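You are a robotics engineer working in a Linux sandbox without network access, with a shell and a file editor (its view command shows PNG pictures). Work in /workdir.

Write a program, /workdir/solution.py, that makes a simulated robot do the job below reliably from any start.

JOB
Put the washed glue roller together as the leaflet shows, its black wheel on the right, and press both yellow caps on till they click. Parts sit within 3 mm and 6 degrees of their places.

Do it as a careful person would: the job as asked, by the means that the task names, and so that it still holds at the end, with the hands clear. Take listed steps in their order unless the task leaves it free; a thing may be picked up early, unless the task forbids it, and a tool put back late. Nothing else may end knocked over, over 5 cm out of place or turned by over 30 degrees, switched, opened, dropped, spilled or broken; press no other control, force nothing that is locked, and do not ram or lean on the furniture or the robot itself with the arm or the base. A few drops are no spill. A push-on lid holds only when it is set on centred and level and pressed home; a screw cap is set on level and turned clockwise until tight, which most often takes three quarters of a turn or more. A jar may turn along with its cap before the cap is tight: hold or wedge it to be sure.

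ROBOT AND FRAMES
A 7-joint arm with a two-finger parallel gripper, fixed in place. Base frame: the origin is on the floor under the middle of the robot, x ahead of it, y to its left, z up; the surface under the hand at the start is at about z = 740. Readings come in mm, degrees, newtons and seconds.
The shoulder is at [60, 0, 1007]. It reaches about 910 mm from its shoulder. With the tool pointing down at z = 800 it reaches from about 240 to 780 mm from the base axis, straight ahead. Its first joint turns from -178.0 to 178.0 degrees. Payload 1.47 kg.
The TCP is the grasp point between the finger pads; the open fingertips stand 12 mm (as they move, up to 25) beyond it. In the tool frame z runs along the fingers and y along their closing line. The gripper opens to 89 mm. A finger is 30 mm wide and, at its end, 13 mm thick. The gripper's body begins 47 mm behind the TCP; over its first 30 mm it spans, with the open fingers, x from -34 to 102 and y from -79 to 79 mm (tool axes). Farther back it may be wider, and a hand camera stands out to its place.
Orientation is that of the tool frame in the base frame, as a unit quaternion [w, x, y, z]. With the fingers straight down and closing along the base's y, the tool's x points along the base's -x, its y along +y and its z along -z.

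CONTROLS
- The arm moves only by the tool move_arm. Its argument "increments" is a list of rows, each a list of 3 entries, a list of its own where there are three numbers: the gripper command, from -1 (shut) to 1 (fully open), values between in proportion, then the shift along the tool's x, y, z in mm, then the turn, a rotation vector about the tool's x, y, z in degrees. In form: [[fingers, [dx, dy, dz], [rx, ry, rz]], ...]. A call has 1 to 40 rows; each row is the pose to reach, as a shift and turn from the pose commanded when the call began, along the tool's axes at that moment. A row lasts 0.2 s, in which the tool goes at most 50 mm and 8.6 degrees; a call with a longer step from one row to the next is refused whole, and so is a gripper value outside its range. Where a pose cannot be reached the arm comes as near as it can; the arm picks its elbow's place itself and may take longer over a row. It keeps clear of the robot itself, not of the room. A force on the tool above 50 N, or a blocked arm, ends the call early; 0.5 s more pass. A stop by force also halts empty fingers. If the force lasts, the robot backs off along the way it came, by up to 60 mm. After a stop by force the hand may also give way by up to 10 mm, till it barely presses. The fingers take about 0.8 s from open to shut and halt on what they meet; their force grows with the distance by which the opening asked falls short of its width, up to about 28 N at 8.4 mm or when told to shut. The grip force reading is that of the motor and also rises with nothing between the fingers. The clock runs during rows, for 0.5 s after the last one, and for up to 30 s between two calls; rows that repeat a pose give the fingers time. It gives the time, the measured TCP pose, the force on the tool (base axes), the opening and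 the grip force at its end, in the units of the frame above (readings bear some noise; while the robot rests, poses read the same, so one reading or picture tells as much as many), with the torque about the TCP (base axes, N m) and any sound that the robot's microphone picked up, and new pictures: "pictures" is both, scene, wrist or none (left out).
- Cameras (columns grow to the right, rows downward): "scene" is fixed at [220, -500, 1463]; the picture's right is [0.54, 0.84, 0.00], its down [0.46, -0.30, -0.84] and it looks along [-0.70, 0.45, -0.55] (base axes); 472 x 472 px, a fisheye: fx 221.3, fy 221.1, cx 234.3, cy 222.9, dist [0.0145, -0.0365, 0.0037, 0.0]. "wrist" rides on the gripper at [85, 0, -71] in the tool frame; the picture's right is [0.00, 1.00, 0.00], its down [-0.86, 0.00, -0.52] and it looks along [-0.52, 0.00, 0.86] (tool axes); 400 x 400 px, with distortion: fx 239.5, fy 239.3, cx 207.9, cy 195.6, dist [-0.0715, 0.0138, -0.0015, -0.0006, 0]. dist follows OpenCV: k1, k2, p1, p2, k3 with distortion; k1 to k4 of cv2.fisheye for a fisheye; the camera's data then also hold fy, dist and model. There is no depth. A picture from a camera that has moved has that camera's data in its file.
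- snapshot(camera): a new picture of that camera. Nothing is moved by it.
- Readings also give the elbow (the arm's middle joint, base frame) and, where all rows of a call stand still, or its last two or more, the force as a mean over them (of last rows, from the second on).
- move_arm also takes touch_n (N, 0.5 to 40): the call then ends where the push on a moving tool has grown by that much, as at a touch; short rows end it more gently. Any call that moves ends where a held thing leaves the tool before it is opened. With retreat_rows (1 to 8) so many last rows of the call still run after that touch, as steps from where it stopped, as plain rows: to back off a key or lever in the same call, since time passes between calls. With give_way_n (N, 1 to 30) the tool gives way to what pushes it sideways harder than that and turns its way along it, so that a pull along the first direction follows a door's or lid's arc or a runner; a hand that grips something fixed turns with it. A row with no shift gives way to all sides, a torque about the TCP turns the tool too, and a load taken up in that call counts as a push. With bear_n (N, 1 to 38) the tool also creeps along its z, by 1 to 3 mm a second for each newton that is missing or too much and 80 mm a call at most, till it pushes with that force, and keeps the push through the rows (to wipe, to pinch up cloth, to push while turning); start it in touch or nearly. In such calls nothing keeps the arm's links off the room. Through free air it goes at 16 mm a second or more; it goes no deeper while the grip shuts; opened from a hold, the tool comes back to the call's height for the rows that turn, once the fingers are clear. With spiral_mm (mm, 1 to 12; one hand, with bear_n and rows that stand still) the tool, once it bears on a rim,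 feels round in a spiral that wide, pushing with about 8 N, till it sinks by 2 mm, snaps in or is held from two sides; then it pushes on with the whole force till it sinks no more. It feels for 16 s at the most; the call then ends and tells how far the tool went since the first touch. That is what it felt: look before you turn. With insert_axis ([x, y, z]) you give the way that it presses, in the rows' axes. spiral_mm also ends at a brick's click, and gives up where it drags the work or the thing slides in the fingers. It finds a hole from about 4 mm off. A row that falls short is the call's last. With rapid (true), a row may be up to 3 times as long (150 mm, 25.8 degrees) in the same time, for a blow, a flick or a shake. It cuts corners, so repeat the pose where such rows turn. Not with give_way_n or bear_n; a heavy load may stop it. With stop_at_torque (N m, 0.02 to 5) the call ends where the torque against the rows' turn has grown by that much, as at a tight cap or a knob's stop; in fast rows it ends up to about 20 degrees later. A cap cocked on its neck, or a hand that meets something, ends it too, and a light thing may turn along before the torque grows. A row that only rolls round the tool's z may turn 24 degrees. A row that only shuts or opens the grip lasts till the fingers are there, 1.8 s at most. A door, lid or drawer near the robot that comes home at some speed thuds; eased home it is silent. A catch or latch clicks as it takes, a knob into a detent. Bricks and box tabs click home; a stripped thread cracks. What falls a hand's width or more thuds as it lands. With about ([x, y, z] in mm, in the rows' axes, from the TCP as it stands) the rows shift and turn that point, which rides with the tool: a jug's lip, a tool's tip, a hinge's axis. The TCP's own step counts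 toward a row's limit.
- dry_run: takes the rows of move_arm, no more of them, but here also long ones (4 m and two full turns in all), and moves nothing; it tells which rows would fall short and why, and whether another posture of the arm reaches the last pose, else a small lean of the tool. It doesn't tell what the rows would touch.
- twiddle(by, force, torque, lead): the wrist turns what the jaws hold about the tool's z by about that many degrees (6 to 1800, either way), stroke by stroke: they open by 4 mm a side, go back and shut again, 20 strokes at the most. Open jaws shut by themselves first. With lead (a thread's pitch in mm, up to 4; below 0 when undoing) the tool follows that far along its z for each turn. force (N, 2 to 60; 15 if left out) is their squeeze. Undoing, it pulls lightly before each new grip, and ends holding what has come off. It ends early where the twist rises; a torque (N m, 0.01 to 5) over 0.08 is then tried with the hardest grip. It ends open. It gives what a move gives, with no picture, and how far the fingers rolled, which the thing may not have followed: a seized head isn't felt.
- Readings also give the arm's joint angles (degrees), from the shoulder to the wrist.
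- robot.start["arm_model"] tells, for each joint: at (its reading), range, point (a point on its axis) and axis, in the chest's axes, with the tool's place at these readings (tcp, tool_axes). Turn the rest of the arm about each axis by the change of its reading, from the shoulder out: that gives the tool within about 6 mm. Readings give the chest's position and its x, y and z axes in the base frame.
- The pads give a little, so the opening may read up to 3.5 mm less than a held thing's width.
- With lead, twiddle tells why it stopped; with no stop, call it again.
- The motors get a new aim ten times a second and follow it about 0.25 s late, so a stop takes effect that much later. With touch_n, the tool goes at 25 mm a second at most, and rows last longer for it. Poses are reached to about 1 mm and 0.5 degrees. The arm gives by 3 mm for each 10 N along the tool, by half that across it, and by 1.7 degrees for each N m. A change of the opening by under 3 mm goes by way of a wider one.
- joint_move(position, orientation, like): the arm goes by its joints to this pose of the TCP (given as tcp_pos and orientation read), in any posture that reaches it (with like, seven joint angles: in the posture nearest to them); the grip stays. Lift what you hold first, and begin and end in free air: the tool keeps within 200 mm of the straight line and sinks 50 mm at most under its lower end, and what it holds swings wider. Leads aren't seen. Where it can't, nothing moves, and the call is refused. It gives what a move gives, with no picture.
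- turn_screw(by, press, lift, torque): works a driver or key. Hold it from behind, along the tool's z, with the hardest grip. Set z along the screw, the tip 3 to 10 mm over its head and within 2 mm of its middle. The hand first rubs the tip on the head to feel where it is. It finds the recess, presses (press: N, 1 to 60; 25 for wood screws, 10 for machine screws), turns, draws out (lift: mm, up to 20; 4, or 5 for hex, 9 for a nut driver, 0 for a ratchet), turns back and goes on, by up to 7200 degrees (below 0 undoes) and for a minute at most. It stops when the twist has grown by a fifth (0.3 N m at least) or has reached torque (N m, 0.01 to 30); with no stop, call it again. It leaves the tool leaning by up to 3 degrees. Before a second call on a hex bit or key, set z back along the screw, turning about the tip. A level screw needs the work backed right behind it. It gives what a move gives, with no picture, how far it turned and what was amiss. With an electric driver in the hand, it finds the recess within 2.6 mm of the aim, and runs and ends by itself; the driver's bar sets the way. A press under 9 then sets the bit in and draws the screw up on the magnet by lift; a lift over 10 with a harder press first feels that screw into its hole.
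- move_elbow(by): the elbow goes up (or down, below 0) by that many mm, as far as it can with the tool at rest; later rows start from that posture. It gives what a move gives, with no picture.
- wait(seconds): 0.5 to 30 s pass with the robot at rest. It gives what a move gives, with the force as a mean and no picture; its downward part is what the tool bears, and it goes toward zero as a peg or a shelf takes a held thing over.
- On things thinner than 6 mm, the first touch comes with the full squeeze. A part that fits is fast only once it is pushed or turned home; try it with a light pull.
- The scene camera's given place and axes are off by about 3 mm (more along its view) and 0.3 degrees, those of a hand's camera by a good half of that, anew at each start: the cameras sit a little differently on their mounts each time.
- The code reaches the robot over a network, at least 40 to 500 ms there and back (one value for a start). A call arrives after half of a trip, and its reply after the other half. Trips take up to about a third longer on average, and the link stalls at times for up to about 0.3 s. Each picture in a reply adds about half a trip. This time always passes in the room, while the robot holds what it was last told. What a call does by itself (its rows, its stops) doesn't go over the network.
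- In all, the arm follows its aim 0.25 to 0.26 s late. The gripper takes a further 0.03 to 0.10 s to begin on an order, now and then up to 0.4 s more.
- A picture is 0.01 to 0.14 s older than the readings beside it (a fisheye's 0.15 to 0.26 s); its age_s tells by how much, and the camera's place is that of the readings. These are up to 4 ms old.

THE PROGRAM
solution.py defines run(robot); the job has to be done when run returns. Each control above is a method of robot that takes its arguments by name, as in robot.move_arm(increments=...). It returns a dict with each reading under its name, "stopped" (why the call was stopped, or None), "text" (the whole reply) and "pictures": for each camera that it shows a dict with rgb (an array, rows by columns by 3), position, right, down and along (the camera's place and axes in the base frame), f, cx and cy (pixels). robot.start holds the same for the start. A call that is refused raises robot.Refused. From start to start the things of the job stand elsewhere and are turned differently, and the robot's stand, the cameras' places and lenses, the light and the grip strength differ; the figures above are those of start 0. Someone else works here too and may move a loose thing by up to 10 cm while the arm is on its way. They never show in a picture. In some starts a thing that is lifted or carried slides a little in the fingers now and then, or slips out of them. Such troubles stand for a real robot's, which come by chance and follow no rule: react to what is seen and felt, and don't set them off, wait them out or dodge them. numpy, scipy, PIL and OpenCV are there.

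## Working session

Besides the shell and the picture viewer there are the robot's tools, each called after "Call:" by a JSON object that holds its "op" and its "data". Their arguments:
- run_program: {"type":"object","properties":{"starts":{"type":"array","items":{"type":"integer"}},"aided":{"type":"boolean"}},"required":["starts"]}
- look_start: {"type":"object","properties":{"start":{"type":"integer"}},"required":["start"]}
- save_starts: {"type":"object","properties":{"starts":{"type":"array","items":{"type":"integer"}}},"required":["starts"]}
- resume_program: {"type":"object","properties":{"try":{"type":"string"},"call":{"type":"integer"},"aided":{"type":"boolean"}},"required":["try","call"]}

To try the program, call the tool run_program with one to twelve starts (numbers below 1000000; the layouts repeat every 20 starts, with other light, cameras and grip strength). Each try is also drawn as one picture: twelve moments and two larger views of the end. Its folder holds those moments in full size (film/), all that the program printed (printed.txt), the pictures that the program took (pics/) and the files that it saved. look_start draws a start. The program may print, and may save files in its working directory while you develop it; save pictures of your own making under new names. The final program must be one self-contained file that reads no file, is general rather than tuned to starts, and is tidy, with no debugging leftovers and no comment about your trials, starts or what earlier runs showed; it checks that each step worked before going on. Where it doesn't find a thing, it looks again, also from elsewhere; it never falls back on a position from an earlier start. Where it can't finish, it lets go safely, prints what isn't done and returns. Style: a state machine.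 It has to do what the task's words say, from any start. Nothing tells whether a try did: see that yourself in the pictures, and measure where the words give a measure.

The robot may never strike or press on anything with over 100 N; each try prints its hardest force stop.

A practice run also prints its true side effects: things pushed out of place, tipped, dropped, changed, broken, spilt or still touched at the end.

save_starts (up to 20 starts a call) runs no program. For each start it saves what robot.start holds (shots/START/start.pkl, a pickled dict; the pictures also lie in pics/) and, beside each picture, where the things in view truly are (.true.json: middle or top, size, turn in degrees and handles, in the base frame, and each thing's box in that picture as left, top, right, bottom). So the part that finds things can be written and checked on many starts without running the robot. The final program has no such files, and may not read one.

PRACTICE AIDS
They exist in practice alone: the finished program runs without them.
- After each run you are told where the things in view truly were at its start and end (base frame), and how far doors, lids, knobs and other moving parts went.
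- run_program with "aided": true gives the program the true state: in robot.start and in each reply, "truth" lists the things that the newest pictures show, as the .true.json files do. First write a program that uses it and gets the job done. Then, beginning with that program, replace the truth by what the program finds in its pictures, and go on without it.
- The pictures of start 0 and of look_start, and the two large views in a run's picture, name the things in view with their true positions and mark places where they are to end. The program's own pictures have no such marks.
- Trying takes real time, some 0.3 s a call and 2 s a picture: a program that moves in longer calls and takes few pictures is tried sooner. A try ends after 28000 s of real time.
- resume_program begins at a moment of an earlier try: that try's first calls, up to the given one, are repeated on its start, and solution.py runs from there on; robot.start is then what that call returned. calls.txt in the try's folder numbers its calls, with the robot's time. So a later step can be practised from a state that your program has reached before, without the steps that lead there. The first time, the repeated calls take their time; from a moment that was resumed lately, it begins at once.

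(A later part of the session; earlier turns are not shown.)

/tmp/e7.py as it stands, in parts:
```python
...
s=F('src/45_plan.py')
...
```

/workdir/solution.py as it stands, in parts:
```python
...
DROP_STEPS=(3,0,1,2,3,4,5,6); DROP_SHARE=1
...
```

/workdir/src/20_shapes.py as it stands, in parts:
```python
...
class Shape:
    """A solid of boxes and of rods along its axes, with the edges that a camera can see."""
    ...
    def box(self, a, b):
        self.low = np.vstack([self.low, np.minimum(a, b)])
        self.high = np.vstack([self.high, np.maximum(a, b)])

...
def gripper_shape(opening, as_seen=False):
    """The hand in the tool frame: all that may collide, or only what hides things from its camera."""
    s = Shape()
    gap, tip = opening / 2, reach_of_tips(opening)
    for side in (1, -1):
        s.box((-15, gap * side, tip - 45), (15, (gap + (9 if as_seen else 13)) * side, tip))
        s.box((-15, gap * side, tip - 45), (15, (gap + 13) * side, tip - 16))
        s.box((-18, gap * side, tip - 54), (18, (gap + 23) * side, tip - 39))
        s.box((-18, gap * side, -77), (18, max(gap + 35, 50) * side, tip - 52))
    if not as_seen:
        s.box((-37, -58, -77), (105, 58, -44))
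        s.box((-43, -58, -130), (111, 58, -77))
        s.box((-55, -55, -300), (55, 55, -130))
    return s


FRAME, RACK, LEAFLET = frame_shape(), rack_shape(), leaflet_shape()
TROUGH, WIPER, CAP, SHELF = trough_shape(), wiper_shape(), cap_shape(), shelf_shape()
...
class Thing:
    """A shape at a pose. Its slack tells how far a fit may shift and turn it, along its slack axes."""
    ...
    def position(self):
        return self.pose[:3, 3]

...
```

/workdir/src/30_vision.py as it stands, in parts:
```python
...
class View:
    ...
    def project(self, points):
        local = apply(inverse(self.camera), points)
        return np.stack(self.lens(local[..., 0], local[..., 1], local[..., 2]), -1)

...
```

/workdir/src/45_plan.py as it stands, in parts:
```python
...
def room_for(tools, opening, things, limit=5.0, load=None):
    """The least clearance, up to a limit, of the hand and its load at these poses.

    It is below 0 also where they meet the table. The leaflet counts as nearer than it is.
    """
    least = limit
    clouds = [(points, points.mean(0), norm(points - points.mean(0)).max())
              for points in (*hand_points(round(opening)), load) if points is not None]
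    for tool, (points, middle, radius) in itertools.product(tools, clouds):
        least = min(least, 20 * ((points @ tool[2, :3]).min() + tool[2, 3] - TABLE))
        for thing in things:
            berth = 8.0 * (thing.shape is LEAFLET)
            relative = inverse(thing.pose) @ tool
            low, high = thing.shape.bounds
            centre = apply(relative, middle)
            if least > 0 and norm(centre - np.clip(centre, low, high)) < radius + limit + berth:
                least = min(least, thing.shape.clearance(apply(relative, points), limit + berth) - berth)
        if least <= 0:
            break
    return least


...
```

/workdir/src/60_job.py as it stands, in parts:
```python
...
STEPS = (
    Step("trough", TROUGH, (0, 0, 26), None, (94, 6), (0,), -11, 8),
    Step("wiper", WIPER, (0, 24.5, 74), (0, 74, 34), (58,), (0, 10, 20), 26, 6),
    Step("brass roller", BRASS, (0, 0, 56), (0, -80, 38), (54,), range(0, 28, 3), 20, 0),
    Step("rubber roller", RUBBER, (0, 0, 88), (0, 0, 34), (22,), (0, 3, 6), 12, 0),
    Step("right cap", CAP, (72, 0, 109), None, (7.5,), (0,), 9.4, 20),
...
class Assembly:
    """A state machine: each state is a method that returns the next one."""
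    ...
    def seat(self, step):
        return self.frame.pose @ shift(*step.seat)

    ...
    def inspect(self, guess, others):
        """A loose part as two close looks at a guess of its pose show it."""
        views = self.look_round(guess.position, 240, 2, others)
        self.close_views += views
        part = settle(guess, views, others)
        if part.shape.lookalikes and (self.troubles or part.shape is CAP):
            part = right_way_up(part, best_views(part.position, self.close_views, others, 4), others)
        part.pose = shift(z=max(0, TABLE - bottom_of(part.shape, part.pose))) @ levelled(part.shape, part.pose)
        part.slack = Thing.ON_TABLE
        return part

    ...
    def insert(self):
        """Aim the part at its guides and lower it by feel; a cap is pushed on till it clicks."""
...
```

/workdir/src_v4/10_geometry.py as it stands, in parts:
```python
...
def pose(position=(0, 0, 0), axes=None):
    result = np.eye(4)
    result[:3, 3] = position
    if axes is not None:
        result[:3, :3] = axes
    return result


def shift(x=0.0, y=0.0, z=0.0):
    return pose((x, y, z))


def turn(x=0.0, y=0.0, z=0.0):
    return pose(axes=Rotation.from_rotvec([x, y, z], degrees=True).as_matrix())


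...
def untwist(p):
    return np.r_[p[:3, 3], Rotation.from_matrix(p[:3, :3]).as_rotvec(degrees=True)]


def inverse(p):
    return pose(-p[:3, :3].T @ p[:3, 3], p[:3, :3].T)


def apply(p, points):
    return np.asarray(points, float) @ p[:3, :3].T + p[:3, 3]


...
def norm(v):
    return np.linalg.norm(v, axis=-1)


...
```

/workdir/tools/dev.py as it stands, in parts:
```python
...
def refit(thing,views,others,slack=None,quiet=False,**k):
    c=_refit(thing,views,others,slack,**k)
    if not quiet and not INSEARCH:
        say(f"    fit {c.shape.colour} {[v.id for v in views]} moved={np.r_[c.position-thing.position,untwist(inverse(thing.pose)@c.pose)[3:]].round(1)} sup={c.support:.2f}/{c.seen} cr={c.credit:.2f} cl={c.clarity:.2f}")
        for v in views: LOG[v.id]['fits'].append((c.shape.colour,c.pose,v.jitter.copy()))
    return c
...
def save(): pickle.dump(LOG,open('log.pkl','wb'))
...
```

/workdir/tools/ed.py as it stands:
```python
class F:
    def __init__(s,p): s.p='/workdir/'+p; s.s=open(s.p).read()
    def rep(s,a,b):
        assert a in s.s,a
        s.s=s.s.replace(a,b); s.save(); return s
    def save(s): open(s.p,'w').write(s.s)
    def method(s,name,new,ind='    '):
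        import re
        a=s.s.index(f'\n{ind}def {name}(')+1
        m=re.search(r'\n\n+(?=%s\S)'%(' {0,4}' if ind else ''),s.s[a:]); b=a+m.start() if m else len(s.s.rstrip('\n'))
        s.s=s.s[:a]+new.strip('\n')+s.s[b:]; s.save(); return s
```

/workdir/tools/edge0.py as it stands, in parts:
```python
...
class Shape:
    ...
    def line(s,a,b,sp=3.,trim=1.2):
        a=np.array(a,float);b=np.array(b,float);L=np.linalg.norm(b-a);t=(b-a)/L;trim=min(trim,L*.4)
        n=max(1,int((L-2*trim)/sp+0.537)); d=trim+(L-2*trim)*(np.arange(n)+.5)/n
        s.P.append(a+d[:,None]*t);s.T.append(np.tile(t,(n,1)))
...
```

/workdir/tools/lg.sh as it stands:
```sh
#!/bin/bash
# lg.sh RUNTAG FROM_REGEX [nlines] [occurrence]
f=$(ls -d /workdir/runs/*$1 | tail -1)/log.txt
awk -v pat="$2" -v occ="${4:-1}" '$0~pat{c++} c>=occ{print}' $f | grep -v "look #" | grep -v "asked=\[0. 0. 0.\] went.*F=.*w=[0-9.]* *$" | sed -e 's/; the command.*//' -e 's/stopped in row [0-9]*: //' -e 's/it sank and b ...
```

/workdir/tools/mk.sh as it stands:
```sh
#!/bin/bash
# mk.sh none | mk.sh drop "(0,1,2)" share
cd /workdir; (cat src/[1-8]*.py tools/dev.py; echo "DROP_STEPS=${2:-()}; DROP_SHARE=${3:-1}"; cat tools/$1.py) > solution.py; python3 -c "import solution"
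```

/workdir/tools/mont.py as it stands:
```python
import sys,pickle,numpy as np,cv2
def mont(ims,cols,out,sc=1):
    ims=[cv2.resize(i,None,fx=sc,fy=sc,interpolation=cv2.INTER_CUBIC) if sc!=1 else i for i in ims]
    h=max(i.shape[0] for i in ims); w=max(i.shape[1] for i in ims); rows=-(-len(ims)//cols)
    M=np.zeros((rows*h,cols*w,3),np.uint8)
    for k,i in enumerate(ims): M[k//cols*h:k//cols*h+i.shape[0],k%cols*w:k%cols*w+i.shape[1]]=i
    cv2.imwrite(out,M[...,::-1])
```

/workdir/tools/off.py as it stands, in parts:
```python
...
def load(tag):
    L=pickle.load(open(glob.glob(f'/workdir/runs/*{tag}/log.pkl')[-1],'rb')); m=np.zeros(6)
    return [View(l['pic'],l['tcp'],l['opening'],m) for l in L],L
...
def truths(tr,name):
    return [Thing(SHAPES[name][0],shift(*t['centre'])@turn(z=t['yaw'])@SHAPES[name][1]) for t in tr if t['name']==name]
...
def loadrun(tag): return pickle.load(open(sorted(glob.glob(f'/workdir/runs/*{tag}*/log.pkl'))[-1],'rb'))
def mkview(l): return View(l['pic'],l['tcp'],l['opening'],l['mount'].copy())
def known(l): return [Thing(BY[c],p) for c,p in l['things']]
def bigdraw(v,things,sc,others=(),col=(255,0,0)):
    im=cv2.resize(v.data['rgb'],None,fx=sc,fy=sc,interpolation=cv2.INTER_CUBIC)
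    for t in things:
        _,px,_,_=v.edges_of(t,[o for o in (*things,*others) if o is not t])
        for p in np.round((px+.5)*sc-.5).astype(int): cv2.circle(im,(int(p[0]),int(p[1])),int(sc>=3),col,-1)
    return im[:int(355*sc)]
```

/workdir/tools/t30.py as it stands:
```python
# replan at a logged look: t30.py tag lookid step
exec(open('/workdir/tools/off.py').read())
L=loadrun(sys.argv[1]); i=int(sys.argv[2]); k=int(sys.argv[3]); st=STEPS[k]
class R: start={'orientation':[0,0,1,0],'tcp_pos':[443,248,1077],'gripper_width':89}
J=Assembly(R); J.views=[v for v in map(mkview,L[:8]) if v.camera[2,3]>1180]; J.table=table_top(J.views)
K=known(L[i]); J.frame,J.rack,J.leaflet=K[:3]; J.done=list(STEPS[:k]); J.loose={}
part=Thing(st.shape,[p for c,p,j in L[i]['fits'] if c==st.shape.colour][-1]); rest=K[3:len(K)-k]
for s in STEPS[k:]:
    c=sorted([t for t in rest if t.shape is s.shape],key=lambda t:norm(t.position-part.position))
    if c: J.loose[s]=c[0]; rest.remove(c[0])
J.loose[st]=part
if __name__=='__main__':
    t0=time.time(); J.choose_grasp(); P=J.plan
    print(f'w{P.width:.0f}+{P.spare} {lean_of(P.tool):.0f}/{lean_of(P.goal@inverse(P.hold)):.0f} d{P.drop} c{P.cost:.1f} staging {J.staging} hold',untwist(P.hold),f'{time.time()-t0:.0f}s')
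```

```bash
cd /workdir && export OMP_NUM_THREADS=1 OPENBLAS_NUM_THREADS=1; cat > /tmp/r.py <<'E'
exec(open('/workdir/tools/off.py').read())
for d in sorted(glob.glob('runs/02[1-3]_*'))[::2]:
    L=pickle.load(open(d+'/log.pkl','rb')); K=known(L[15]); lf=[k for k in K if k.shape is LEAFLET]
    t=[t for l in L for t in l['truth'] or [] if 'leaflet' in t['name']]
    if lf and t:
        T=shift(*t[0]['centre'])@turn(z=t[0]['yaw']); print(d[-11:],untwist(inverse(T)@lf[0].pose).round(1),t[0]['size'])
E
python3 /tmp/r.py; python3 -c "
from PIL import Image
import glob
f=sorted(glob.glob('runs/023_start31/film/*'));print(f)"
```

```text
021_start42 [  -1.1  -94.8 -133.   -30.     0.1   -0.2] [420.0, 193.0, 265.0]
021_start48 [  -1.1  -96.4 -132.9  -30.     0.    -0.1] [420.0, 193.0, 265.0]
021_start53 [  -2.1  -94.9 -133.   -30.     0.1   -0.2] [420.0, 193.0, 265.0]
021_start56 [   0.4  -95.8 -133.   -30.    -0.1    0.4] [420.0, 193.0, 265.0]
021_start58 [   0.1  -97.4 -133.   -30.     0.1   -0.4] [420.0, 193.0, 265.0]
022_start20 [  -0.3  -95.4 -133.   -30.     0.1   -0.4] [420.0, 193.0, 265.0]
022_start24 [  -0.6  -97.  -133.   -30.    -0.1    0.4] [420.0, 193.0, 265.0]
022_start26 [  -0.8  -94.5 -133.   -30.     0.1   -0.5] [420.0, 193.0, 265.0]
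022_start29 [   0.5  -96.2 -132.9  -30.    -0.1    0.3] [420.0, 193.0, 265.0]
023_start30 [   2.5  -96.5 -133.   -30.    -0.1    0.2] [420.0, 193.0, 265.0]
023_start33 [   1.   -95.6 -133.   -30.     0.1   -0.3] [420.0, 193.0, 265.0]
023_start35 [  -0.  -94. -133.  -30.   -0.    0.] [420.0, 193.0, 265.0]
023_start37 [  -0.3  -96.1 -132.9  -30.    -0.1    0.4] [420.0, 193.0, 265.0]
['runs/023_start31/film/00_0s.png', 'runs/023_start31/film/01_37s.png', 'runs/023_start31/film/02_82s.png', 'runs/023_start31/film/03_107s.png', 'runs/023_start31/film/04_149s.png', 'runs/023_start31/film/05_186s.png', 'runs/023_start31/film/06_227s.png', 'runs/023_start31/film/07_299s.png', 'runs/023_start31/film/08_374s.png', 'runs/023_start31/film/09_468s.png', 'runs/023_start31/film/10_578s.png', 'runs/023_start31/film/11_702s.png']
```

```bash
cd /workdir && export OMP_NUM_THREADS=1 OPENBLAS_NUM_THREADS=1; python3 - <<'E'
from PIL import Image
ims=[Image.open(f'runs/023_start31/film/{n}.png') for n in ('04_149s','09_468s','10_578s')]
print(ims[0].size)
c=Image.new('RGB',(sum(i.width for i in ims),ims[0].height))
x=0
for i in ims: c.paste(i,(x,0)); x+=i.width
c.thumbnail((1500,700)); c.save('out/a.png')
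E
sed -i 's/berth = 8.0 \* (thing.shape is LEAFLET)/berth = 3.0 * (thing.shape is LEAFLET)/' src/45_plan.py;  for i in 73 79; do python3 tools/t30.py 023_start31 $i 4 2>&1 | tail -1; done
```

```text
(640, 400)
w33+9 30/27 d0 c19.2 staging True hold [   8.25   -0.     23.76  -26.29 -151.28    7.47] 4s
Trouble: the hand has no room to grip it
```

View /workdir/out/a.png

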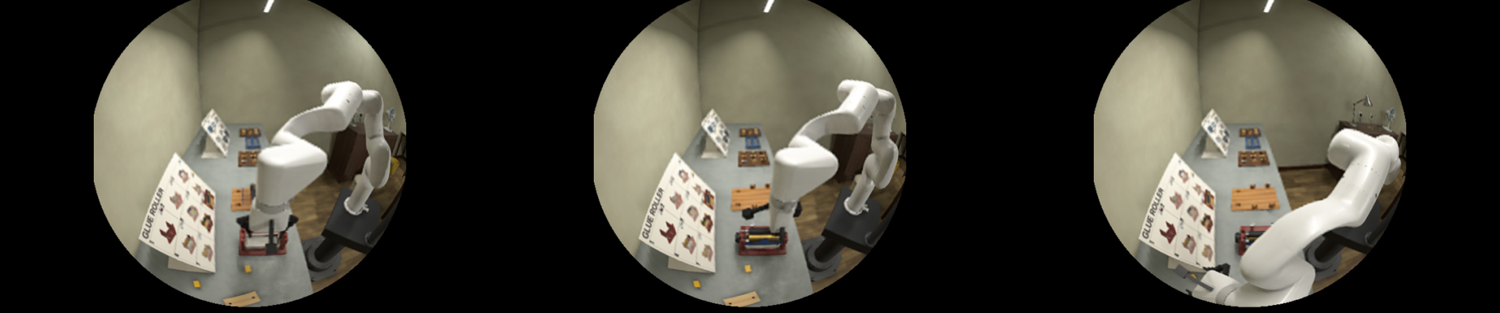

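```bash
cd /workdir && export OMP_NUM_THREADS=1 OPENBLAS_NUM_THREADS=1; cat > /tmp/e4.py <<'E'
import sys,re; sys.path.insert(0,'/workdir/tools')
from ed import F
f=F('src/60_job.py')
f.rep('''        self.close_views += views
''','''        self.close_views += views
        if self.rack:
            rack = refit(self.rack, views, [t for t in others if t is not self.rack] + [guess], span=6)
            self.rack.pose = rack.pose if rack.sure and rack.seen > 200 else self.rack.pose
''')
E
python3 /tmp/e4.py
cat > tools/skip.py <<'E'


# ---- practice only: do only the listed steps
_ts=Assembly.take_stock
def _t(self):
    r=_ts(self)
    if not self.done:
        self.done=[s for k,s in enumerate(STEPS) if k not in DROP_STEPS]
        self.seated=lambda: [Thing(s.shape,self.seat(s)) for k,s in enumerate(STEPS) if k in DROP_STEPS and s in self.done]
    return r
Assembly.take_stock=_t
E
bash tools/mk.sh skip "(4,)" 1
```

```text
(no output)
```

Call:
{"op": "run_program", "data": {"starts": [31,51,71,91], "aided": true}}

```text
start 31: the program ran to its end; ended at 283 s after 131 calls; force stops 0; side effects: none; picture: runs/024_start31/film.png
truly, at the start (base frame, mm): roller frame middle [359.0, 425.0, 793.0], turned 41.0 degrees; glue trough middle [177.0, 544.0, 754.0], turned -61.0 degrees; glue wiper middle [578.0, 308.0, 774.0], turned -48.0 degrees; brass roller middle [490.0, 208.0, 778.0], turned -45.0 degrees; rubber roller middle [540.0, 271.0, 774.0], turned -45.0 degrees; feed shelf middle [238.0, 670.0, 745.0], turned -115.0 degrees; bearing cap middle [384.0, 738.0, 750.0], turned -120.0 degrees; bearing cap middle [315.0, 557.0, 750.0], turned -127.0 degrees; roller leaflet middle [607.0, 590.0, 873.0], turned -40.0 degrees
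truly, at the end (base frame, mm): roller frame middle [359.0, 425.0, 793.0], turned 41.0 degrees; glue trough middle [176.0, 544.0, 754.0], turned -61.0 degrees; glue wiper middle [578.0, 308.0, 774.0], turned -48.0 degrees; brass roller middle [490.0, 208.0, 778.0], turned -45.0 degrees; rubber roller middle [540.0, 271.0, 774.0], turned -45.0 degrees; feed shelf middle [238.0, 670.0, 745.0], turned -115.0 degrees; bearing cap middle [215.0, 563.0, 754.0], turned 38.0 degrees; bearing cap middle [404.0, 483.0, 849.0], turned -139.0 degrees; roller leaflet middle [607.0, 590.0, 873.0], turned -40.0 degrees
right cap: it slipped out of the fingers
right cap: it slipped out of the fingers
The glue roller is put together.

start 51: the program ran to its end; ended at 187 s after 97 calls; force stops 0; side effects: none; picture: runs/024_start51/film.png
truly, at the start (base frame, mm): roller frame middle [359.0, 425.0, 793.0], turned 41.0 degrees; glue trough middle [177.0, 544.0, 754.0], turned -61.0 degrees; glue wiper middle [578.0, 308.0, 774.0], turned -48.0 degrees; brass roller middle [490.0, 208.0, 778.0], turned -45.0 degrees; rubber roller middle [540.0, 271.0, 774.0], turned -45.0 degrees; feed shelf middle [238.0, 670.0, 745.0], turned -115.0 degrees; bearing cap middle [384.0, 738.0, 750.0], turned -120.0 degrees; bearing cap middle [315.0, 557.0, 750.0], turned -127.0 degrees; roller leaflet middle [607.0, 590.0, 873.0], turned -40.0 degrees
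truly, at the end (base frame, mm): roller frame middle [359.0, 425.0, 793.0], turned 41.0 degrees; glue trough middle [177.0, 544.0, 754.0], turned -61.0 degrees; glue wiper middle [578.0, 308.0, 774.0], turned -48.0 degrees; brass roller middle [490.0, 208.0, 778.0], turned -45.0 degrees; rubber roller middle [540.0, 271.0, 774.0], turned -45.0 degrees; feed shelf middle [238.0, 670.0, 745.0], turned -115.0 degrees; bearing cap middle [404.0, 483.0, 849.0], turned 41.0 degrees; bearing cap middle [315.0, 557.0, 750.0], turned -127.0 degrees; roller leaflet middle [607.0, 590.0, 873.0], turned -40.0 degrees
right cap: the hand met something on its way
The glue roller is put together.

start 71: the program ran to its end; ended at 99 s after 57 calls; force stops 0; side effects: none; picture: runs/024_start71/film.png
truly, at the start (base frame, mm): roller frame middle [359.0, 425.0, 793.0], turned 41.0 degrees; glue trough middle [177.0, 544.0, 754.0], turned -61.0 degrees; glue wiper middle [578.0, 308.0, 774.0], turned -48.0 degrees; brass roller middle [490.0, 208.0, 778.0], turned -45.0 degrees; rubber roller middle [540.0, 271.0, 774.0], turned -45.0 degrees; feed shelf middle [238.0, 670.0, 745.0], turned -115.0 degrees; bearing cap middle [384.0, 738.0, 750.0], turned -120.0 degrees; bearing cap middle [315.0, 557.0, 750.0], turned -127.0 degrees
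truly, at the end (base frame, mm): roller frame middle [359.0, 425.0, 793.0], turned 41.0 degrees; glue trough middle [177.0, 544.0, 754.0], turned -61.0 degrees; glue wiper middle [578.0, 308.0, 774.0], turned -48.0 degrees; brass roller middle [490.0, 208.0, 778.0], turned -45.0 degrees; rubber roller middle [540.0, 271.0, 774.0], turned -45.0 degrees; feed shelf middle [238.0, 670.0, 745.0], turned -115.0 degrees; bearing cap middle [404.0, 483.0, 849.0], turned -141.0 degrees; bearing cap middle [315.0, 557.0, 750.0], turned -127.0 degrees; roller leaflet middle [607.0, 590.0, 873.0], turned -40.0 degrees
The glue roller is put together.

start 91: the program ran to its end; ended at 133 s after 65 calls; force stops 0; side effects: none; picture: runs/024_start91/film.png
truly, at the start (base frame, mm): roller frame middle [359.0, 425.0, 793.0], turned 41.0 degrees; glue trough middle [177.0, 544.0, 754.0], turned -61.0 degrees; glue wiper middle [578.0, 308.0, 774.0], turned -48.0 degrees; brass roller middle [490.0, 208.0, 778.0], turned -45.0 degrees; rubber roller middle [540.0, 271.0, 774.0], turned -45.0 degrees; feed shelf middle [238.0, 670.0, 745.0], turned -115.0 degrees; bearing cap middle [384.0, 738.0, 750.0], turned -120.0 degrees; bearing cap middle [315.0, 557.0, 750.0], turned -127.0 degrees
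truly, at the end (base frame, mm): roller frame middle [359.0, 425.0, 793.0], turned 41.0 degrees; glue trough middle [177.0, 544.0, 754.0], turned -61.0 degrees; glue wiper middle [578.0, 308.0, 774.0], turned -48.0 degrees; brass roller middle [490.0, 208.0, 778.0], turned -45.0 degrees; rubber roller middle [540.0, 271.0, 774.0], turned -45.0 degrees; feed shelf middle [238.0, 670.0, 745.0], turned -115.0 degrees; bearing cap middle [384.0, 738.0, 750.0], turned -120.0 degrees; bearing cap middle [404.0, 483.0, 849.0], turned -139.0 degrees; roller leaflet middle [607.0, 590.0, 873.0], turned -40.0 degrees
right cap: it is not where it was
The glue roller is put together.
```

```bash
cd /workdir && for s in 31 51 71 91; do echo "# $s"; bash tools/lg.sh 024_start$s "== locate" 40 | grep -E "inspect|plan|!!|hand #|give_way" | head -8 | cut -c1-140; done
```

```text
# 31
 inspect #9 [385.4 737.4 751.2] up=[0.03 -0.08 1.] sup=0.98 cr=0.91 cl=0.72 TRUE ([384.0, 738.0, 750.0], 0)
 plan w=32.60265445208054+9 lean=30/27 drop=0 cost=19.2 staging=True at=[378. 739. 776.] goalup=[0. 0. 1.]
 mv t=89.7 {give_way_n: 3, touch_n: 20} asked=[-6.3 -14.7 45.] went=[-5.7 -13. 37.5] F=[-0.6, 0.4, 0.4] w=0.1 lift=36.3 the held thing left 
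!! Trouble(it slipped out of the fingers)
 mv t=93.9 {give_way_n: 3, touch_n: 20} asked=[-3.1 -7.4 79.3] went=[-3.5 -6.7 79.6] F=[0.4, -1.1, -0.1] w=0.1 
 inspect #13 [383. 734.1 752.1] up=[0.18 -0.03 0.98] sup=0.52 cr=0.29 cl=0.32 TRUE ([385.0, 730.0, 750.0], 0)
 inspect #15 [384.3 729.9 749.8] up=[0. -0. 1.] sup=0.79 cr=0.71 cl=0.56 TRUE ([385.0, 730.0, 750.0], 0)
 plan w=31.456745385094223+20 lean=45/45 drop=0 cost=23.2 staging=True at=[378. 728. 774.] goalup=[0. 0. 1.]
# 51
 inspect #9 [384.9 738.1 751.2] up=[0.04 -0.07 1.] sup=0.99 cr=0.92 cl=0.75 TRUE ([384.0, 738.0, 750.0], 0)
 plan w=32.64876170202376+9 lean=30/26 drop=0 cost=19.5 staging=True at=[378. 739. 776.] goalup=[0. 0. 1.]
!! Trouble(the hand met something on its way)
 mv t=82.9 {give_way_n: 3, touch_n: 20} asked=[-6.2 -14.7 109.3] went=[-5.3 -14.6 110.] F=[-1.2, 0.2, -0.2] w=42.0 
 inspect #13 [385.3 739.1 751.1] up=[0.04 -0.07 1.] sup=1.00 cr=0.89 cl=0.74 TRUE ([384.0, 739.0, 750.0], 0)
 plan w=32.64263471022943+9 lean=45/41 drop=0 cost=21.2 staging=True at=[377. 739. 775.] goalup=[0. 0. 1.]
 mv t=116.6 {give_way_n: 3, touch_n: 20} asked=[-0. 0. 45.] went=[-0.9 -0.2 45.4] F=[-0.4, 0.0, -1.0] w=32.7 lift=47.6 
 hand #16 [0.7 -0.2 -0.9 0.3 0.7 -0.1] sup=0.81 cl=0.46
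# 71
 inspect #9 [384.5 736.6 751.2] up=[0.03 -0.09 1.] sup=0.99 cr=0.90 cl=0.73 TRUE ([384.0, 738.0, 750.0], 0)
 plan w=28+9 lean=24/22 drop=0 cost=12.1 staging=False at=[377. 737. 784.] goalup=[0. 0. 1.]
 mv t=71.4 {give_way_n: 3, touch_n: 20} asked=[-3.2 -7.4 45.] went=[-2.8 -7.6 44.9] F=[0.1, -0.3, -0.2] w=28.3 lift=-54.4 
 hand #12 [0.1 0.1 -1.2 -0. 1.9 0.] sup=0.82 cl=0.62
 hand #13 [0.2 0. -1. 0. 1.8 -0.] sup=0.91 cl=0.49
 hand #14 [0.2 0.1 -1. 0. 1.9 -0.] sup=0.88 cl=0.56
 hand #15 [0.2 0.1 -1. 0. 1.9 -0.] sup=0.88 cl=0.54
 hand #16 [0.2 0.1 -1. -0. 1.9 0.] sup=0.88 cl=0.56
# 91
 inspect #9 [314.9 557. 749.8] up=[-0. 0. 1.] sup=0.93 cr=0.76 cl=0.61 TRUE ([315.0, 557.0, 750.0], 0)
 plan w=20+20 lean=0/0 drop=0 cost=0.0 staging=False at=[315. 557. 771.] goalup=[0. 0. 1.]
!! Trouble(it is not where it was)
 mv t=68.4 {give_way_n: 3, touch_n: 20} asked=[0. 0. 97.8] went=[-2.3 1.2 97.7] F=[-0.4, 0.1, -0.3] w=39.7 
 inspect #13 [321.2 562.3 749.8] up=[-1. 0. -0.] sup=0.02 cr=0.00 cl=0.02 TRUE ([271.0, 516.0, 750.0], 0)
 inspect #15 [271. 515.6 749.9] up=[0. -0. 1.] sup=0.86 cr=0.80 cl=0.56 TRUE ([271.0, 516.0, 750.0], 0)
 plan w=20+20 lean=0/0 drop=0 cost=0.0 staging=False at=[271. 515. 771.] goalup=[0. 0. 1.]
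 mv t=105.0 {give_way_n: 3, touch_n: 20} asked=[0. 0. 45.] went=[1.4 1.1 44.8] F=[-0.4, -0.1, -0.2] w=19.7 lift=-54.4 
```

```bash
cd /workdir && grep -v "look #" runs/024_start31/log.txt | sed -n '/== pick/,$p' | grep -E "inspect|plan|!!|hand #|mv|==" | sed -e 's/  */ /g' | cut -c1-150 | head -48; bash tools/lg.sh 024_start51 "== pick" 6
```

```text
== pick [right cap] t=62.6 cpu=25
 mv t=79.2 {} asked=[0. 0. 0.] went=[ 0.1 -0.1 0. ] F=[-0.4, 0.9, 0.7] w=41.9 
 mv t=82.7 {'touch_n': 5} asked=[ 18. 12.6 -41.5] went=[ 16.3 11.8 -42.8] F=[-0.1, -0.6, -0.3] w=41.9 
 mv t=85.3 {'touch_n': 5} asked=[ 9.6 6.1 -19. ] went=[ 11. 7.8 -19.5] F=[0.5, -0.2, -0.3] w=41.9 
 mv t=87.0 {} asked=[0. 0. 0.] went=[-0.2 -0.1 0. ] F=[-0.2, -0.7, 0.1] w=34.1 
 mv t=89.7 {'give_way_n': 3, 'touch_n': 20} asked=[ -6.3 -14.7 45. ] went=[ -5.7 -13. 37.5] F=[-0.6, 0.4, 0.4] w=0.1 lift=36.3 stopped in row 10: the 
!! Trouble('it slipped out of the fingers')
== recover [right cap] t=89.7 cpu=26
 mv t=93.9 {'give_way_n': 3, 'touch_n': 20} asked=[-3.1 -7.4 79.3] went=[-3.5 -6.7 79.6] F=[0.4, -1.1, -0.1] w=0.1 
== locate [right cap] t=93.9 cpu=26
 mv t=96.0 {} asked=[0. 0. 0.] went=[ 0.2 -0.1 -0.4] F=[-0.6, 0.4, -0.3] w=88.6 
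 inspect #13 [383. 734.1 752.1] up=[ 0.18 -0.03 0.98] sup=0.52 cr=0.29 cl=0.32 TRUE ([385.0, 730.0, 750.0], 0)
== hunt [right cap] t=110.1 cpu=27
 inspect #15 [384.3 729.9 749.8] up=[ 0. -0. 1.] sup=0.79 cr=0.71 cl=0.56 TRUE ([385.0, 730.0, 750.0], 0)
== choose_grasp [right cap] t=122.5 cpu=31
 plan w=31.456745385094223+20 lean=45/45 drop=0 cost=23.2 staging=True at=[378. 728. 774.] goalup=[0. 0. 1.]
== pick [right cap] t=122.5 cpu=36
 mv t=135.9 {} asked=[0. 0. 0.] went=[0.1 0. 0. ] F=[0.5, 0.5, -0.8] w=50.6 
 mv t=139.5 {'touch_n': 5} asked=[ 31.3 8.1 -37.5] went=[ 29.4 7.1 -38.3] F=[0.7, -0.2, 0.9] w=50.6 
 mv t=142.1 {'touch_n': 5} asked=[ 15.4 5.4 -14. ] went=[ 15.9 6.5 -14.6] F=[-0.2, 0.3, -0.1] w=50.6 
 mv t=143.9 {} asked=[0. 0. 0.] went=[-0.1 0.3 0.5] F=[0.0, 0.1, 0.8] w=32.1 
 mv t=146.8 {'give_way_n': 3, 'touch_n': 20} asked=[ 0. -0. 45.] went=[ 0.7 -0.9 45.1] F=[0.8, -0.8, 0.1] w=32.1 lift=43.7 
 hand #18 [0.2 0.2 1.3 0.1 0.3 0.2] sup=0.92 cl=0.61
== set_down [right cap] t=146.8 cpu=37
 mv t=159.0 {'touch_n': 3} asked=[ 0. 0. -30.] went=[ -1.3 -0.5 -18.7] F=[0.3, -0.3, 0.6] w=19.6 lift=5.4 stopped in row 9: TOUCH; the commanded pos
 mv t=160.6 {} asked=[0. 0. 0.] went=[0. 0. 0.] F=[-0.2, 0.5, -0.7] w=25.0 
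 mv t=163.3 {'give_way_n': 3, 'touch_n': 20} asked=[-0. 0. 40.] went=[-0.3 0.4 39.6] F=[0.1, 0.2, -1.0] w=25.0 
== locate [right cap] t=163.3 cpu=37
 mv t=165.2 {} asked=[0. 0. 0.] went=[ 0.1 0.1 -0.1] F=[0.4, 0.1, -0.2] w=89.1 
 inspect #20 [124.9 498.1 750. ] up=[-0.02 -0. 1. ] sup=0.98 cr=0.77 cl=0.63 TRUE ([126.0, 498.0, 750.0], 0)
== choose_grasp [right cap] t=175.5 cpu=39
 plan w=20+20 lean=1/0 drop=0 cost=0.0 staging=False at=[125. 498. 771.] goalup=[-0. -0. 1.]
== pick [right cap] t=175.5 cpu=40
 mv t=182.1 {} asked=[0. 0. 0.] went=[-0.2 -0.1 -0.2] F=[0.5, -1.0, -0.2] w=40.0 
 mv t=185.7 {'touch_n': 5} asked=[ 0.8 1.6 -46.5] went=[ 0. 2.7 -46.3] F=[0.1, 0.2, -0.1] w=40.0 
 mv t=188.3 {'touch_n': 5} asked=[ 0.1 0.2 -22.9] went=[ 0.7 -1. -21.2] F=[-0.7, 0.3, 0.1] w=40.0 
 mv t=190.1 {} asked=[0. 0. 0.] went=[-0.1 0.1 0.1] F=[1.1, -1.0, 1.2] w=19.6 
 mv t=193.0 {'give_way_n': 3, 'touch_n': 20} asked=[ 0. -0. 45.] went=[-0.3 -1. 44.8] F=[1.2, 0.3, -0.2] w=19.6 lift=-53.2 
 hand #23 [ 0.1 0.4 -1. -1.5 -0. 0.1] sup=0.95 cl=0.54
== carry [right cap] t=193.0 cpu=41
 mv t=198.3 {} asked=[278.7 -13.2 -0.2] went=[279.2 -14.1 -2.4] F=[0.4, -0.2, 0.4] w=0.0 lift=34.2 thud stopped in row 9: the held thing left the tool
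!! Trouble('it slipped out of the fingers')
== recover [right cap] t=198.3 cpu=41
== locate [right cap] t=198.3 cpu=41
 mv t=200.4 {} asked=[0. 0. 0.] went=[-0.1 0. 0.1] F=[-0.4, -0.2, 1.1] w=88.7 
 inspect #25 [409.8 488.2 754.5] up=[-1. -0.02 0.07] sup=0.79 cr=0.04 cl=0.18 TRUE ([314.0, 559.0, 750.0], 0)
== hunt [right cap] t=214.3 cpu=42
 inspect #27 [314.1 557.8 750. ] up=[-0.02 -0. 1. ] sup=0.81 cr=0.67 cl=0.51 TRUE ([314.0, 559.0, 750.0], 0)
== pick [right cap] t=56.6 cpu=25
 fit yellow [10] moved=[-1.3 -1.1 -0.3 -0.2 0.3 -3.9] sup=0.84/120 cr=0.73 cl=0.54
 mv t=75.0 {touch_n: 5} asked=[21.4 13.4 -43.7] went=[23.1 13.5 -44.3] F=[-0.3, 0.3, 0.0] w=42.0 
 fit yellow [11] moved=[-1.1 -0.2 -0.6 -0.1 0.1 -1.4] sup=0.61/121 cr=0.52 cl=0.34
 mv t=76.9 {touch_n: 5} asked=[8.1 5.4 -18.4] went=[3.7 4.2 -12.3] F=[0.1, 0.7, -0.6] w=42.0 TOUCH
!! Trouble(the hand met something on its way)
```

```bash
cd /workdir && python3 - <<'E'
from PIL import Image
import glob
im=Image.open('runs/024_start71/film.png'); print(im.size); print(glob.glob('runs/024_start71/*'),len(glob.glob('runs/024_start71/film/*')))
fs=['runs/023_start31/film/04_149s.png','runs/023_start31/film/09_468s.png']+sorted(glob.glob('runs/024_start71/film/*'))[4:8]
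c=Image.new('RGB',(1500,1000))
for k,f in enumerate(fs):
    i=Image.open(f); box=(280,210,420,350) if k<2 else (200,220,380,400)
    c.paste(i.crop(box).resize((500,500),Image.LANCZOS),(500*(k%3),500*(k//3)))
c.save('out/a.png')
E
```

```text
(1280, 1000)
['runs/024_start71/log.txt', 'runs/024_start71/film', 'runs/024_start71/calls.txt', 'runs/024_start71/solution.py', 'runs/024_start71/printed.txt', 'runs/024_start71/pics', 'runs/024_start71/log.pkl', 'runs/024_start71/film.png'] 12
```

View /workdir/out/a.png

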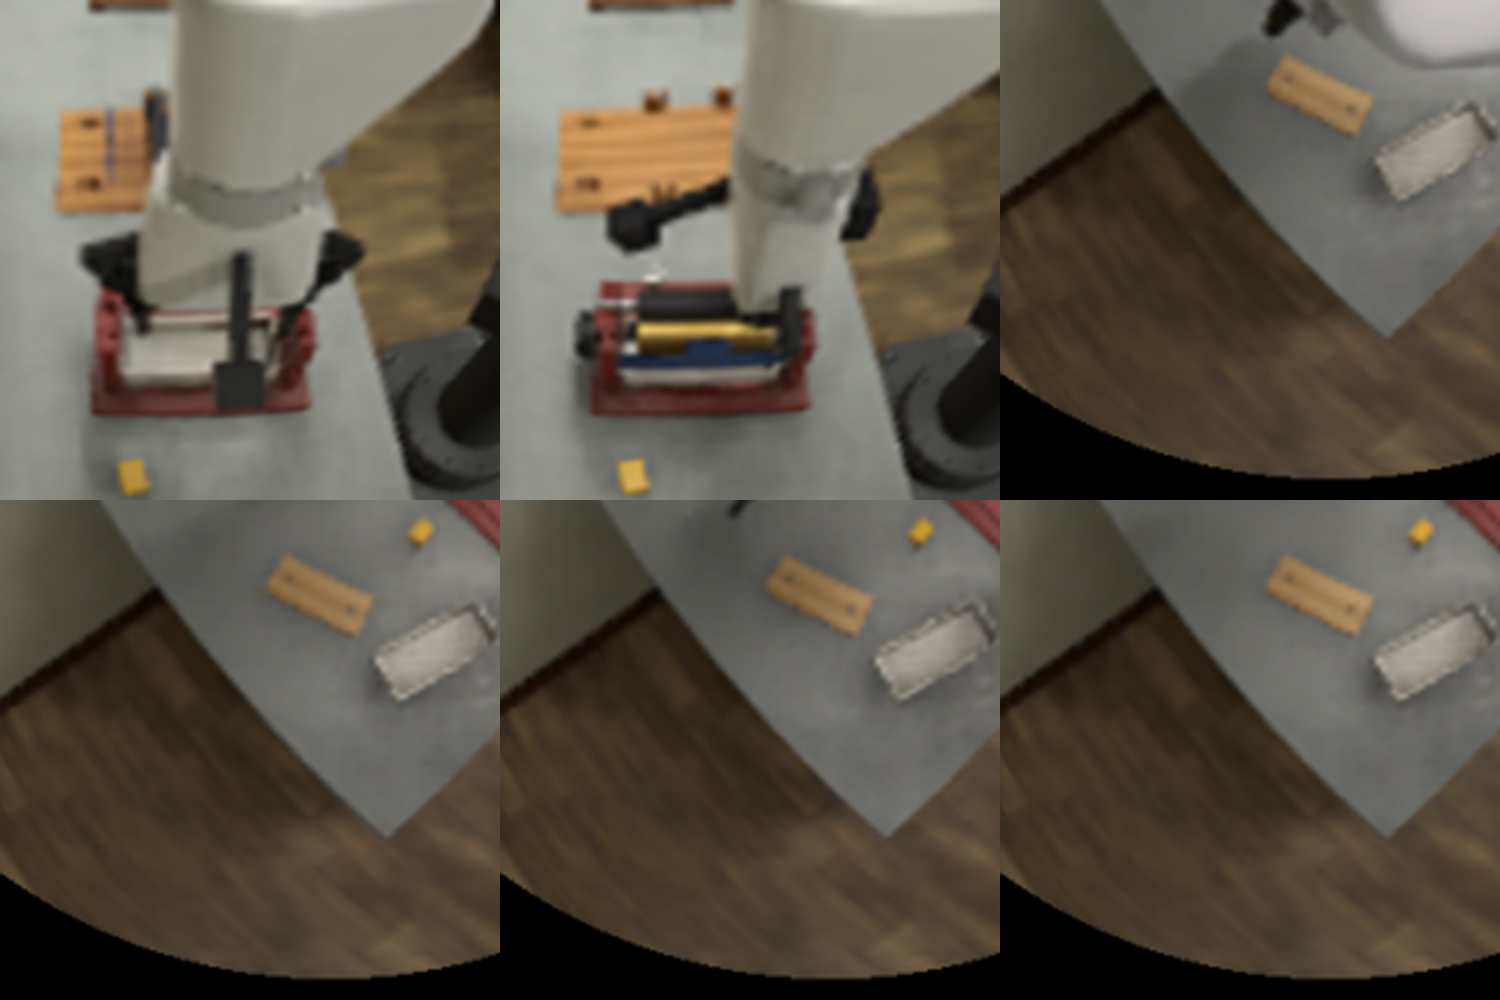

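```bash
cd /workdir && export OMP_NUM_THREADS=1 OPENBLAS_NUM_THREADS=1; cat > /tmp/r.py <<'E'
exec(open('/workdir/tools/off.py').read())
s=Shape()
s.box((-37,-56,-130),(37,56,-44)); s.box((37,-20,-130),(108,20,-44)); s.box((-55,-55,-300),(55,55,-130))
C=[]
for d in sorted(glob.glob('shots/*/start.pkl')):
    st=pickle.load(open(d,'rb')); p=st['pictures']['scene']; C.append((norm(np.array(p['position'])-st['tcp_pos']),d))
ims=[]
for dist,d in sorted(C)[:8]:
    st=pickle.load(open(d,'rb')); p=st['pictures']['scene']; w,x,y,z=st['orientation']; T=pose(st['tcp_pos'],Rotation.from_quat([x,y,z,w]).as_matrix())
    R=np.c_[p['right'],p['down'],p['along']]; K=np.array([[p['f'],0,p['cx']],[0,p['fy'],p['cy']],[0,0,1.]])
    def pr(P): return cv2.fisheye.projectPoints(((apply(T,P)-p['position'])@R)[None],np.zeros(3),np.zeros(3),K,np.array(p['dist'],float))[0][0]
    c=pr([(0,0,-70)])[0]; sc=5; M=np.array([[sc,0,190-sc*c[0]],[0,sc,190-sc*c[1]]]); im=cv2.warpAffine(p['rgb'],M,(380,380),flags=cv2.INTER_CUBIC)
    for lo,hi,col in zip(s.low[:2],s.high[:2],((0,255,0),(255,0,0))):
        cs=np.array(list(itertools.product(*zip(lo,hi)))); px=(pr(cs)@M[:,:2].T+M[:,2]).round().astype(int)
        for i in range(8):
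            for b in (1,2,4):
                if i&b==0: cv2.line(im,tuple(map(int,px[i])),tuple(map(int,px[i|b])),col,1)
    ims.append(im)
mont(ims,4,'/workdir/out/a.png',1)
E
python3 /tmp/r.py
```

```text
(no output)
```

View /workdir/out/a.png

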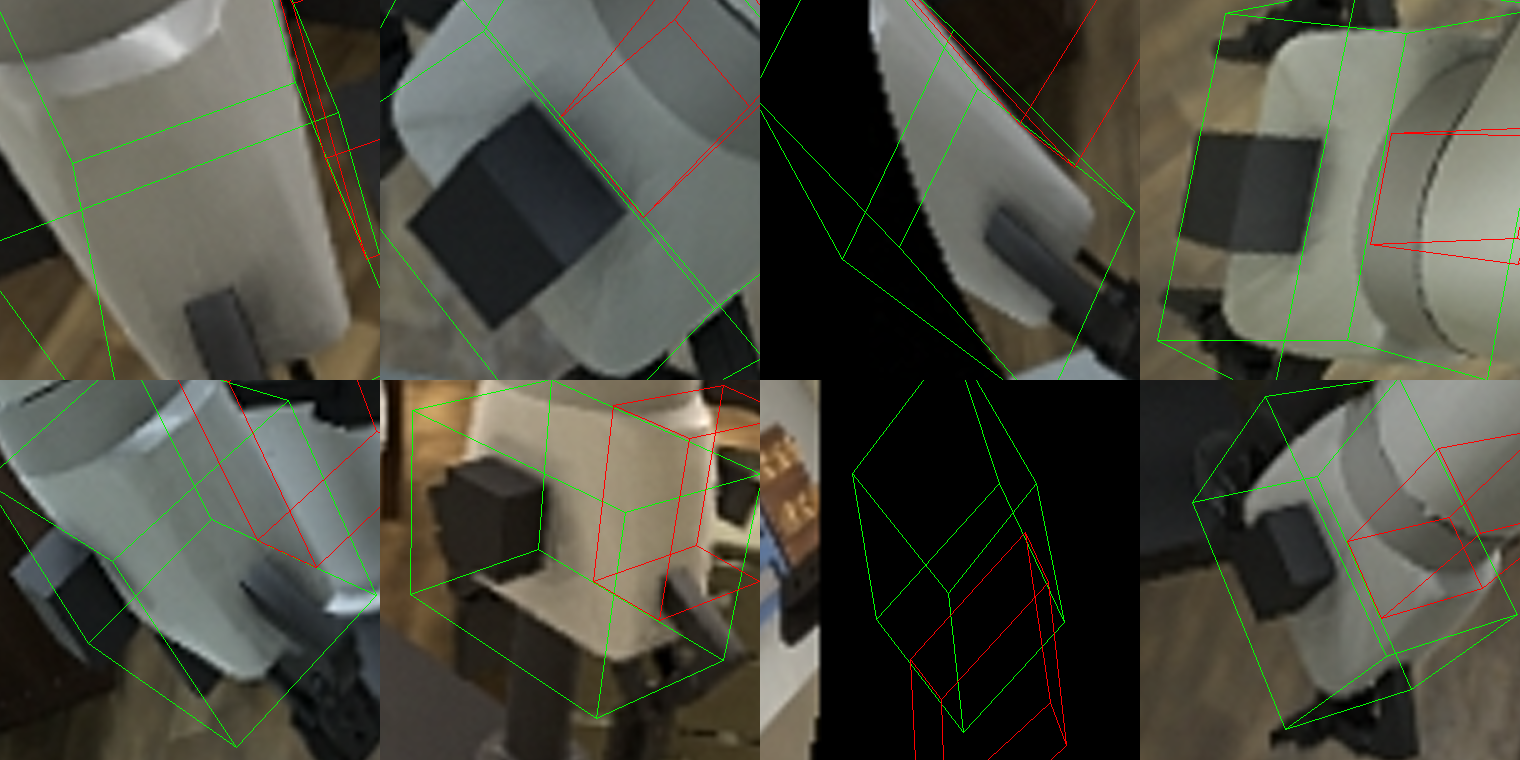

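```bash
cd /workdir && export OMP_NUM_THREADS=1 OPENBLAS_NUM_THREADS=1; sed -i 's/^s.box((-37,-56.*/s.box((-28,-52,-130),(28,52,-44)); s.box((-46,-22,-130),(108,22,-50)); s.box((-48,-48,-200),(48,48,-130))/; s/sorted(C)\[:8\]/[sorted(C)[i] for i in (3,5,7,8,9,10,11,12)]/; s/sc=5;/sc=min(6,dist\/80);/; s/zip(s.low\[:2\],s.high\[:2\],((0,255,0),(255,0,0)))/zip(s.low,s.high,((0,255,0),(255,0,0),(0,0,255)))/; s/c=pr(\[(0,0,-70)\])/c=pr([(25,0,-90)])/' /tmp/r.py; python3 /tmp/r.py
```

```text
(no output)
```

View /workdir/out/a.png

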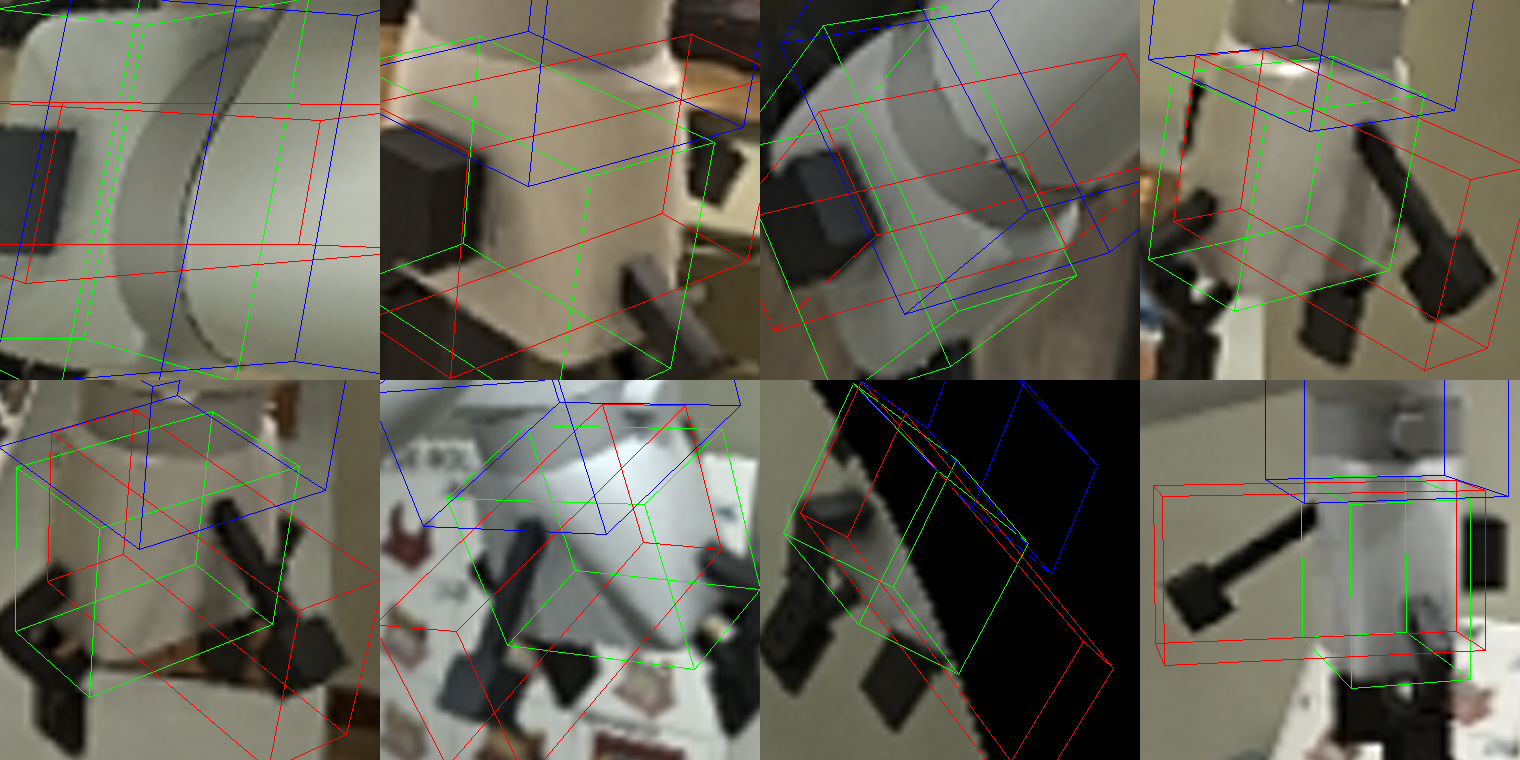

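```bash
cd /workdir && export OMP_NUM_THREADS=1 OPENBLAS_NUM_THREADS=1; python3 - <<'E'
import sys,re; sys.path.insert(0,'/workdir/tools')
from ed import F
F('src/20_shapes.py').rep('''        s.box((-37, -58, -77), (105, 58, -44))
        s.box((-43, -58, -130), (111, 58, -77))
        s.box((-55, -55, -300), (55, 55, -130))
''','''        s.box((-35, -53, -130), (33, 53, -44))
        s.box((33, -21, -130), (106, 21, -48))
        s.box((-67, -22, -126), (-35, 22, -75))
        s.box((-50, -50, -300), (50, 50, -130))
''')
E
for a in "023_start31 73" "023_start31 79" "024_start31 9" "024_start31 15" "024_start51 9"; do python3 tools/t30.py $a 4 2>&1 | tail -1; done
cat > /tmp/r.py <<'E'
exec(open('/workdir/tools/off.py').read())
ims=[]
L=loadrun('024_start31')
for i in (8,9,10,11):
    v=mkview(L[i]); T=truths(L[9]['truth'],'bearing cap'); t=min(T,key=lambda t:norm(t.position-(384,738,750)))
    f=Thing(CAP,[p for c,p,j in L[i]['fits'] if c=='yellow'][-1])
    c=v.project(t.position[None])[0]; sc=7 if i<11 else 5
    for th in (t,f):
        im=bigdraw(v,[th],sc,col=(0,255,0)); ims.append(im[int(c[1]*sc)-170:int(c[1]*sc)+170,int(c[0]*sc)-170:int(c[0]*sc)+170])
mont(ims[::2]+ims[1::2],4,'/workdir/out/a.png',1)
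E
python3 /tmp/r.py
```

```text
w28+9 24/22 d0 c11.1 staging False hold [  -7.86    0.     29.07 -176.62    0.    -34.74] 1s
Trouble: the hand has no room to grip it
w28+9 24/22 d0 c10.9 staging False hold [ -7.85  -0.    29.07 176.64   0.    34.59] 1s
w33+20 45/45 d3 c21.4 staging True hold [ -12.17    0.     21.59 -148.01   46.59  -60.98] 5s
w28+9 24/22 d0 c12.0 staging False hold [  -8.43   -0.     26.62 -176.8     0.    -33.81] 1s
```

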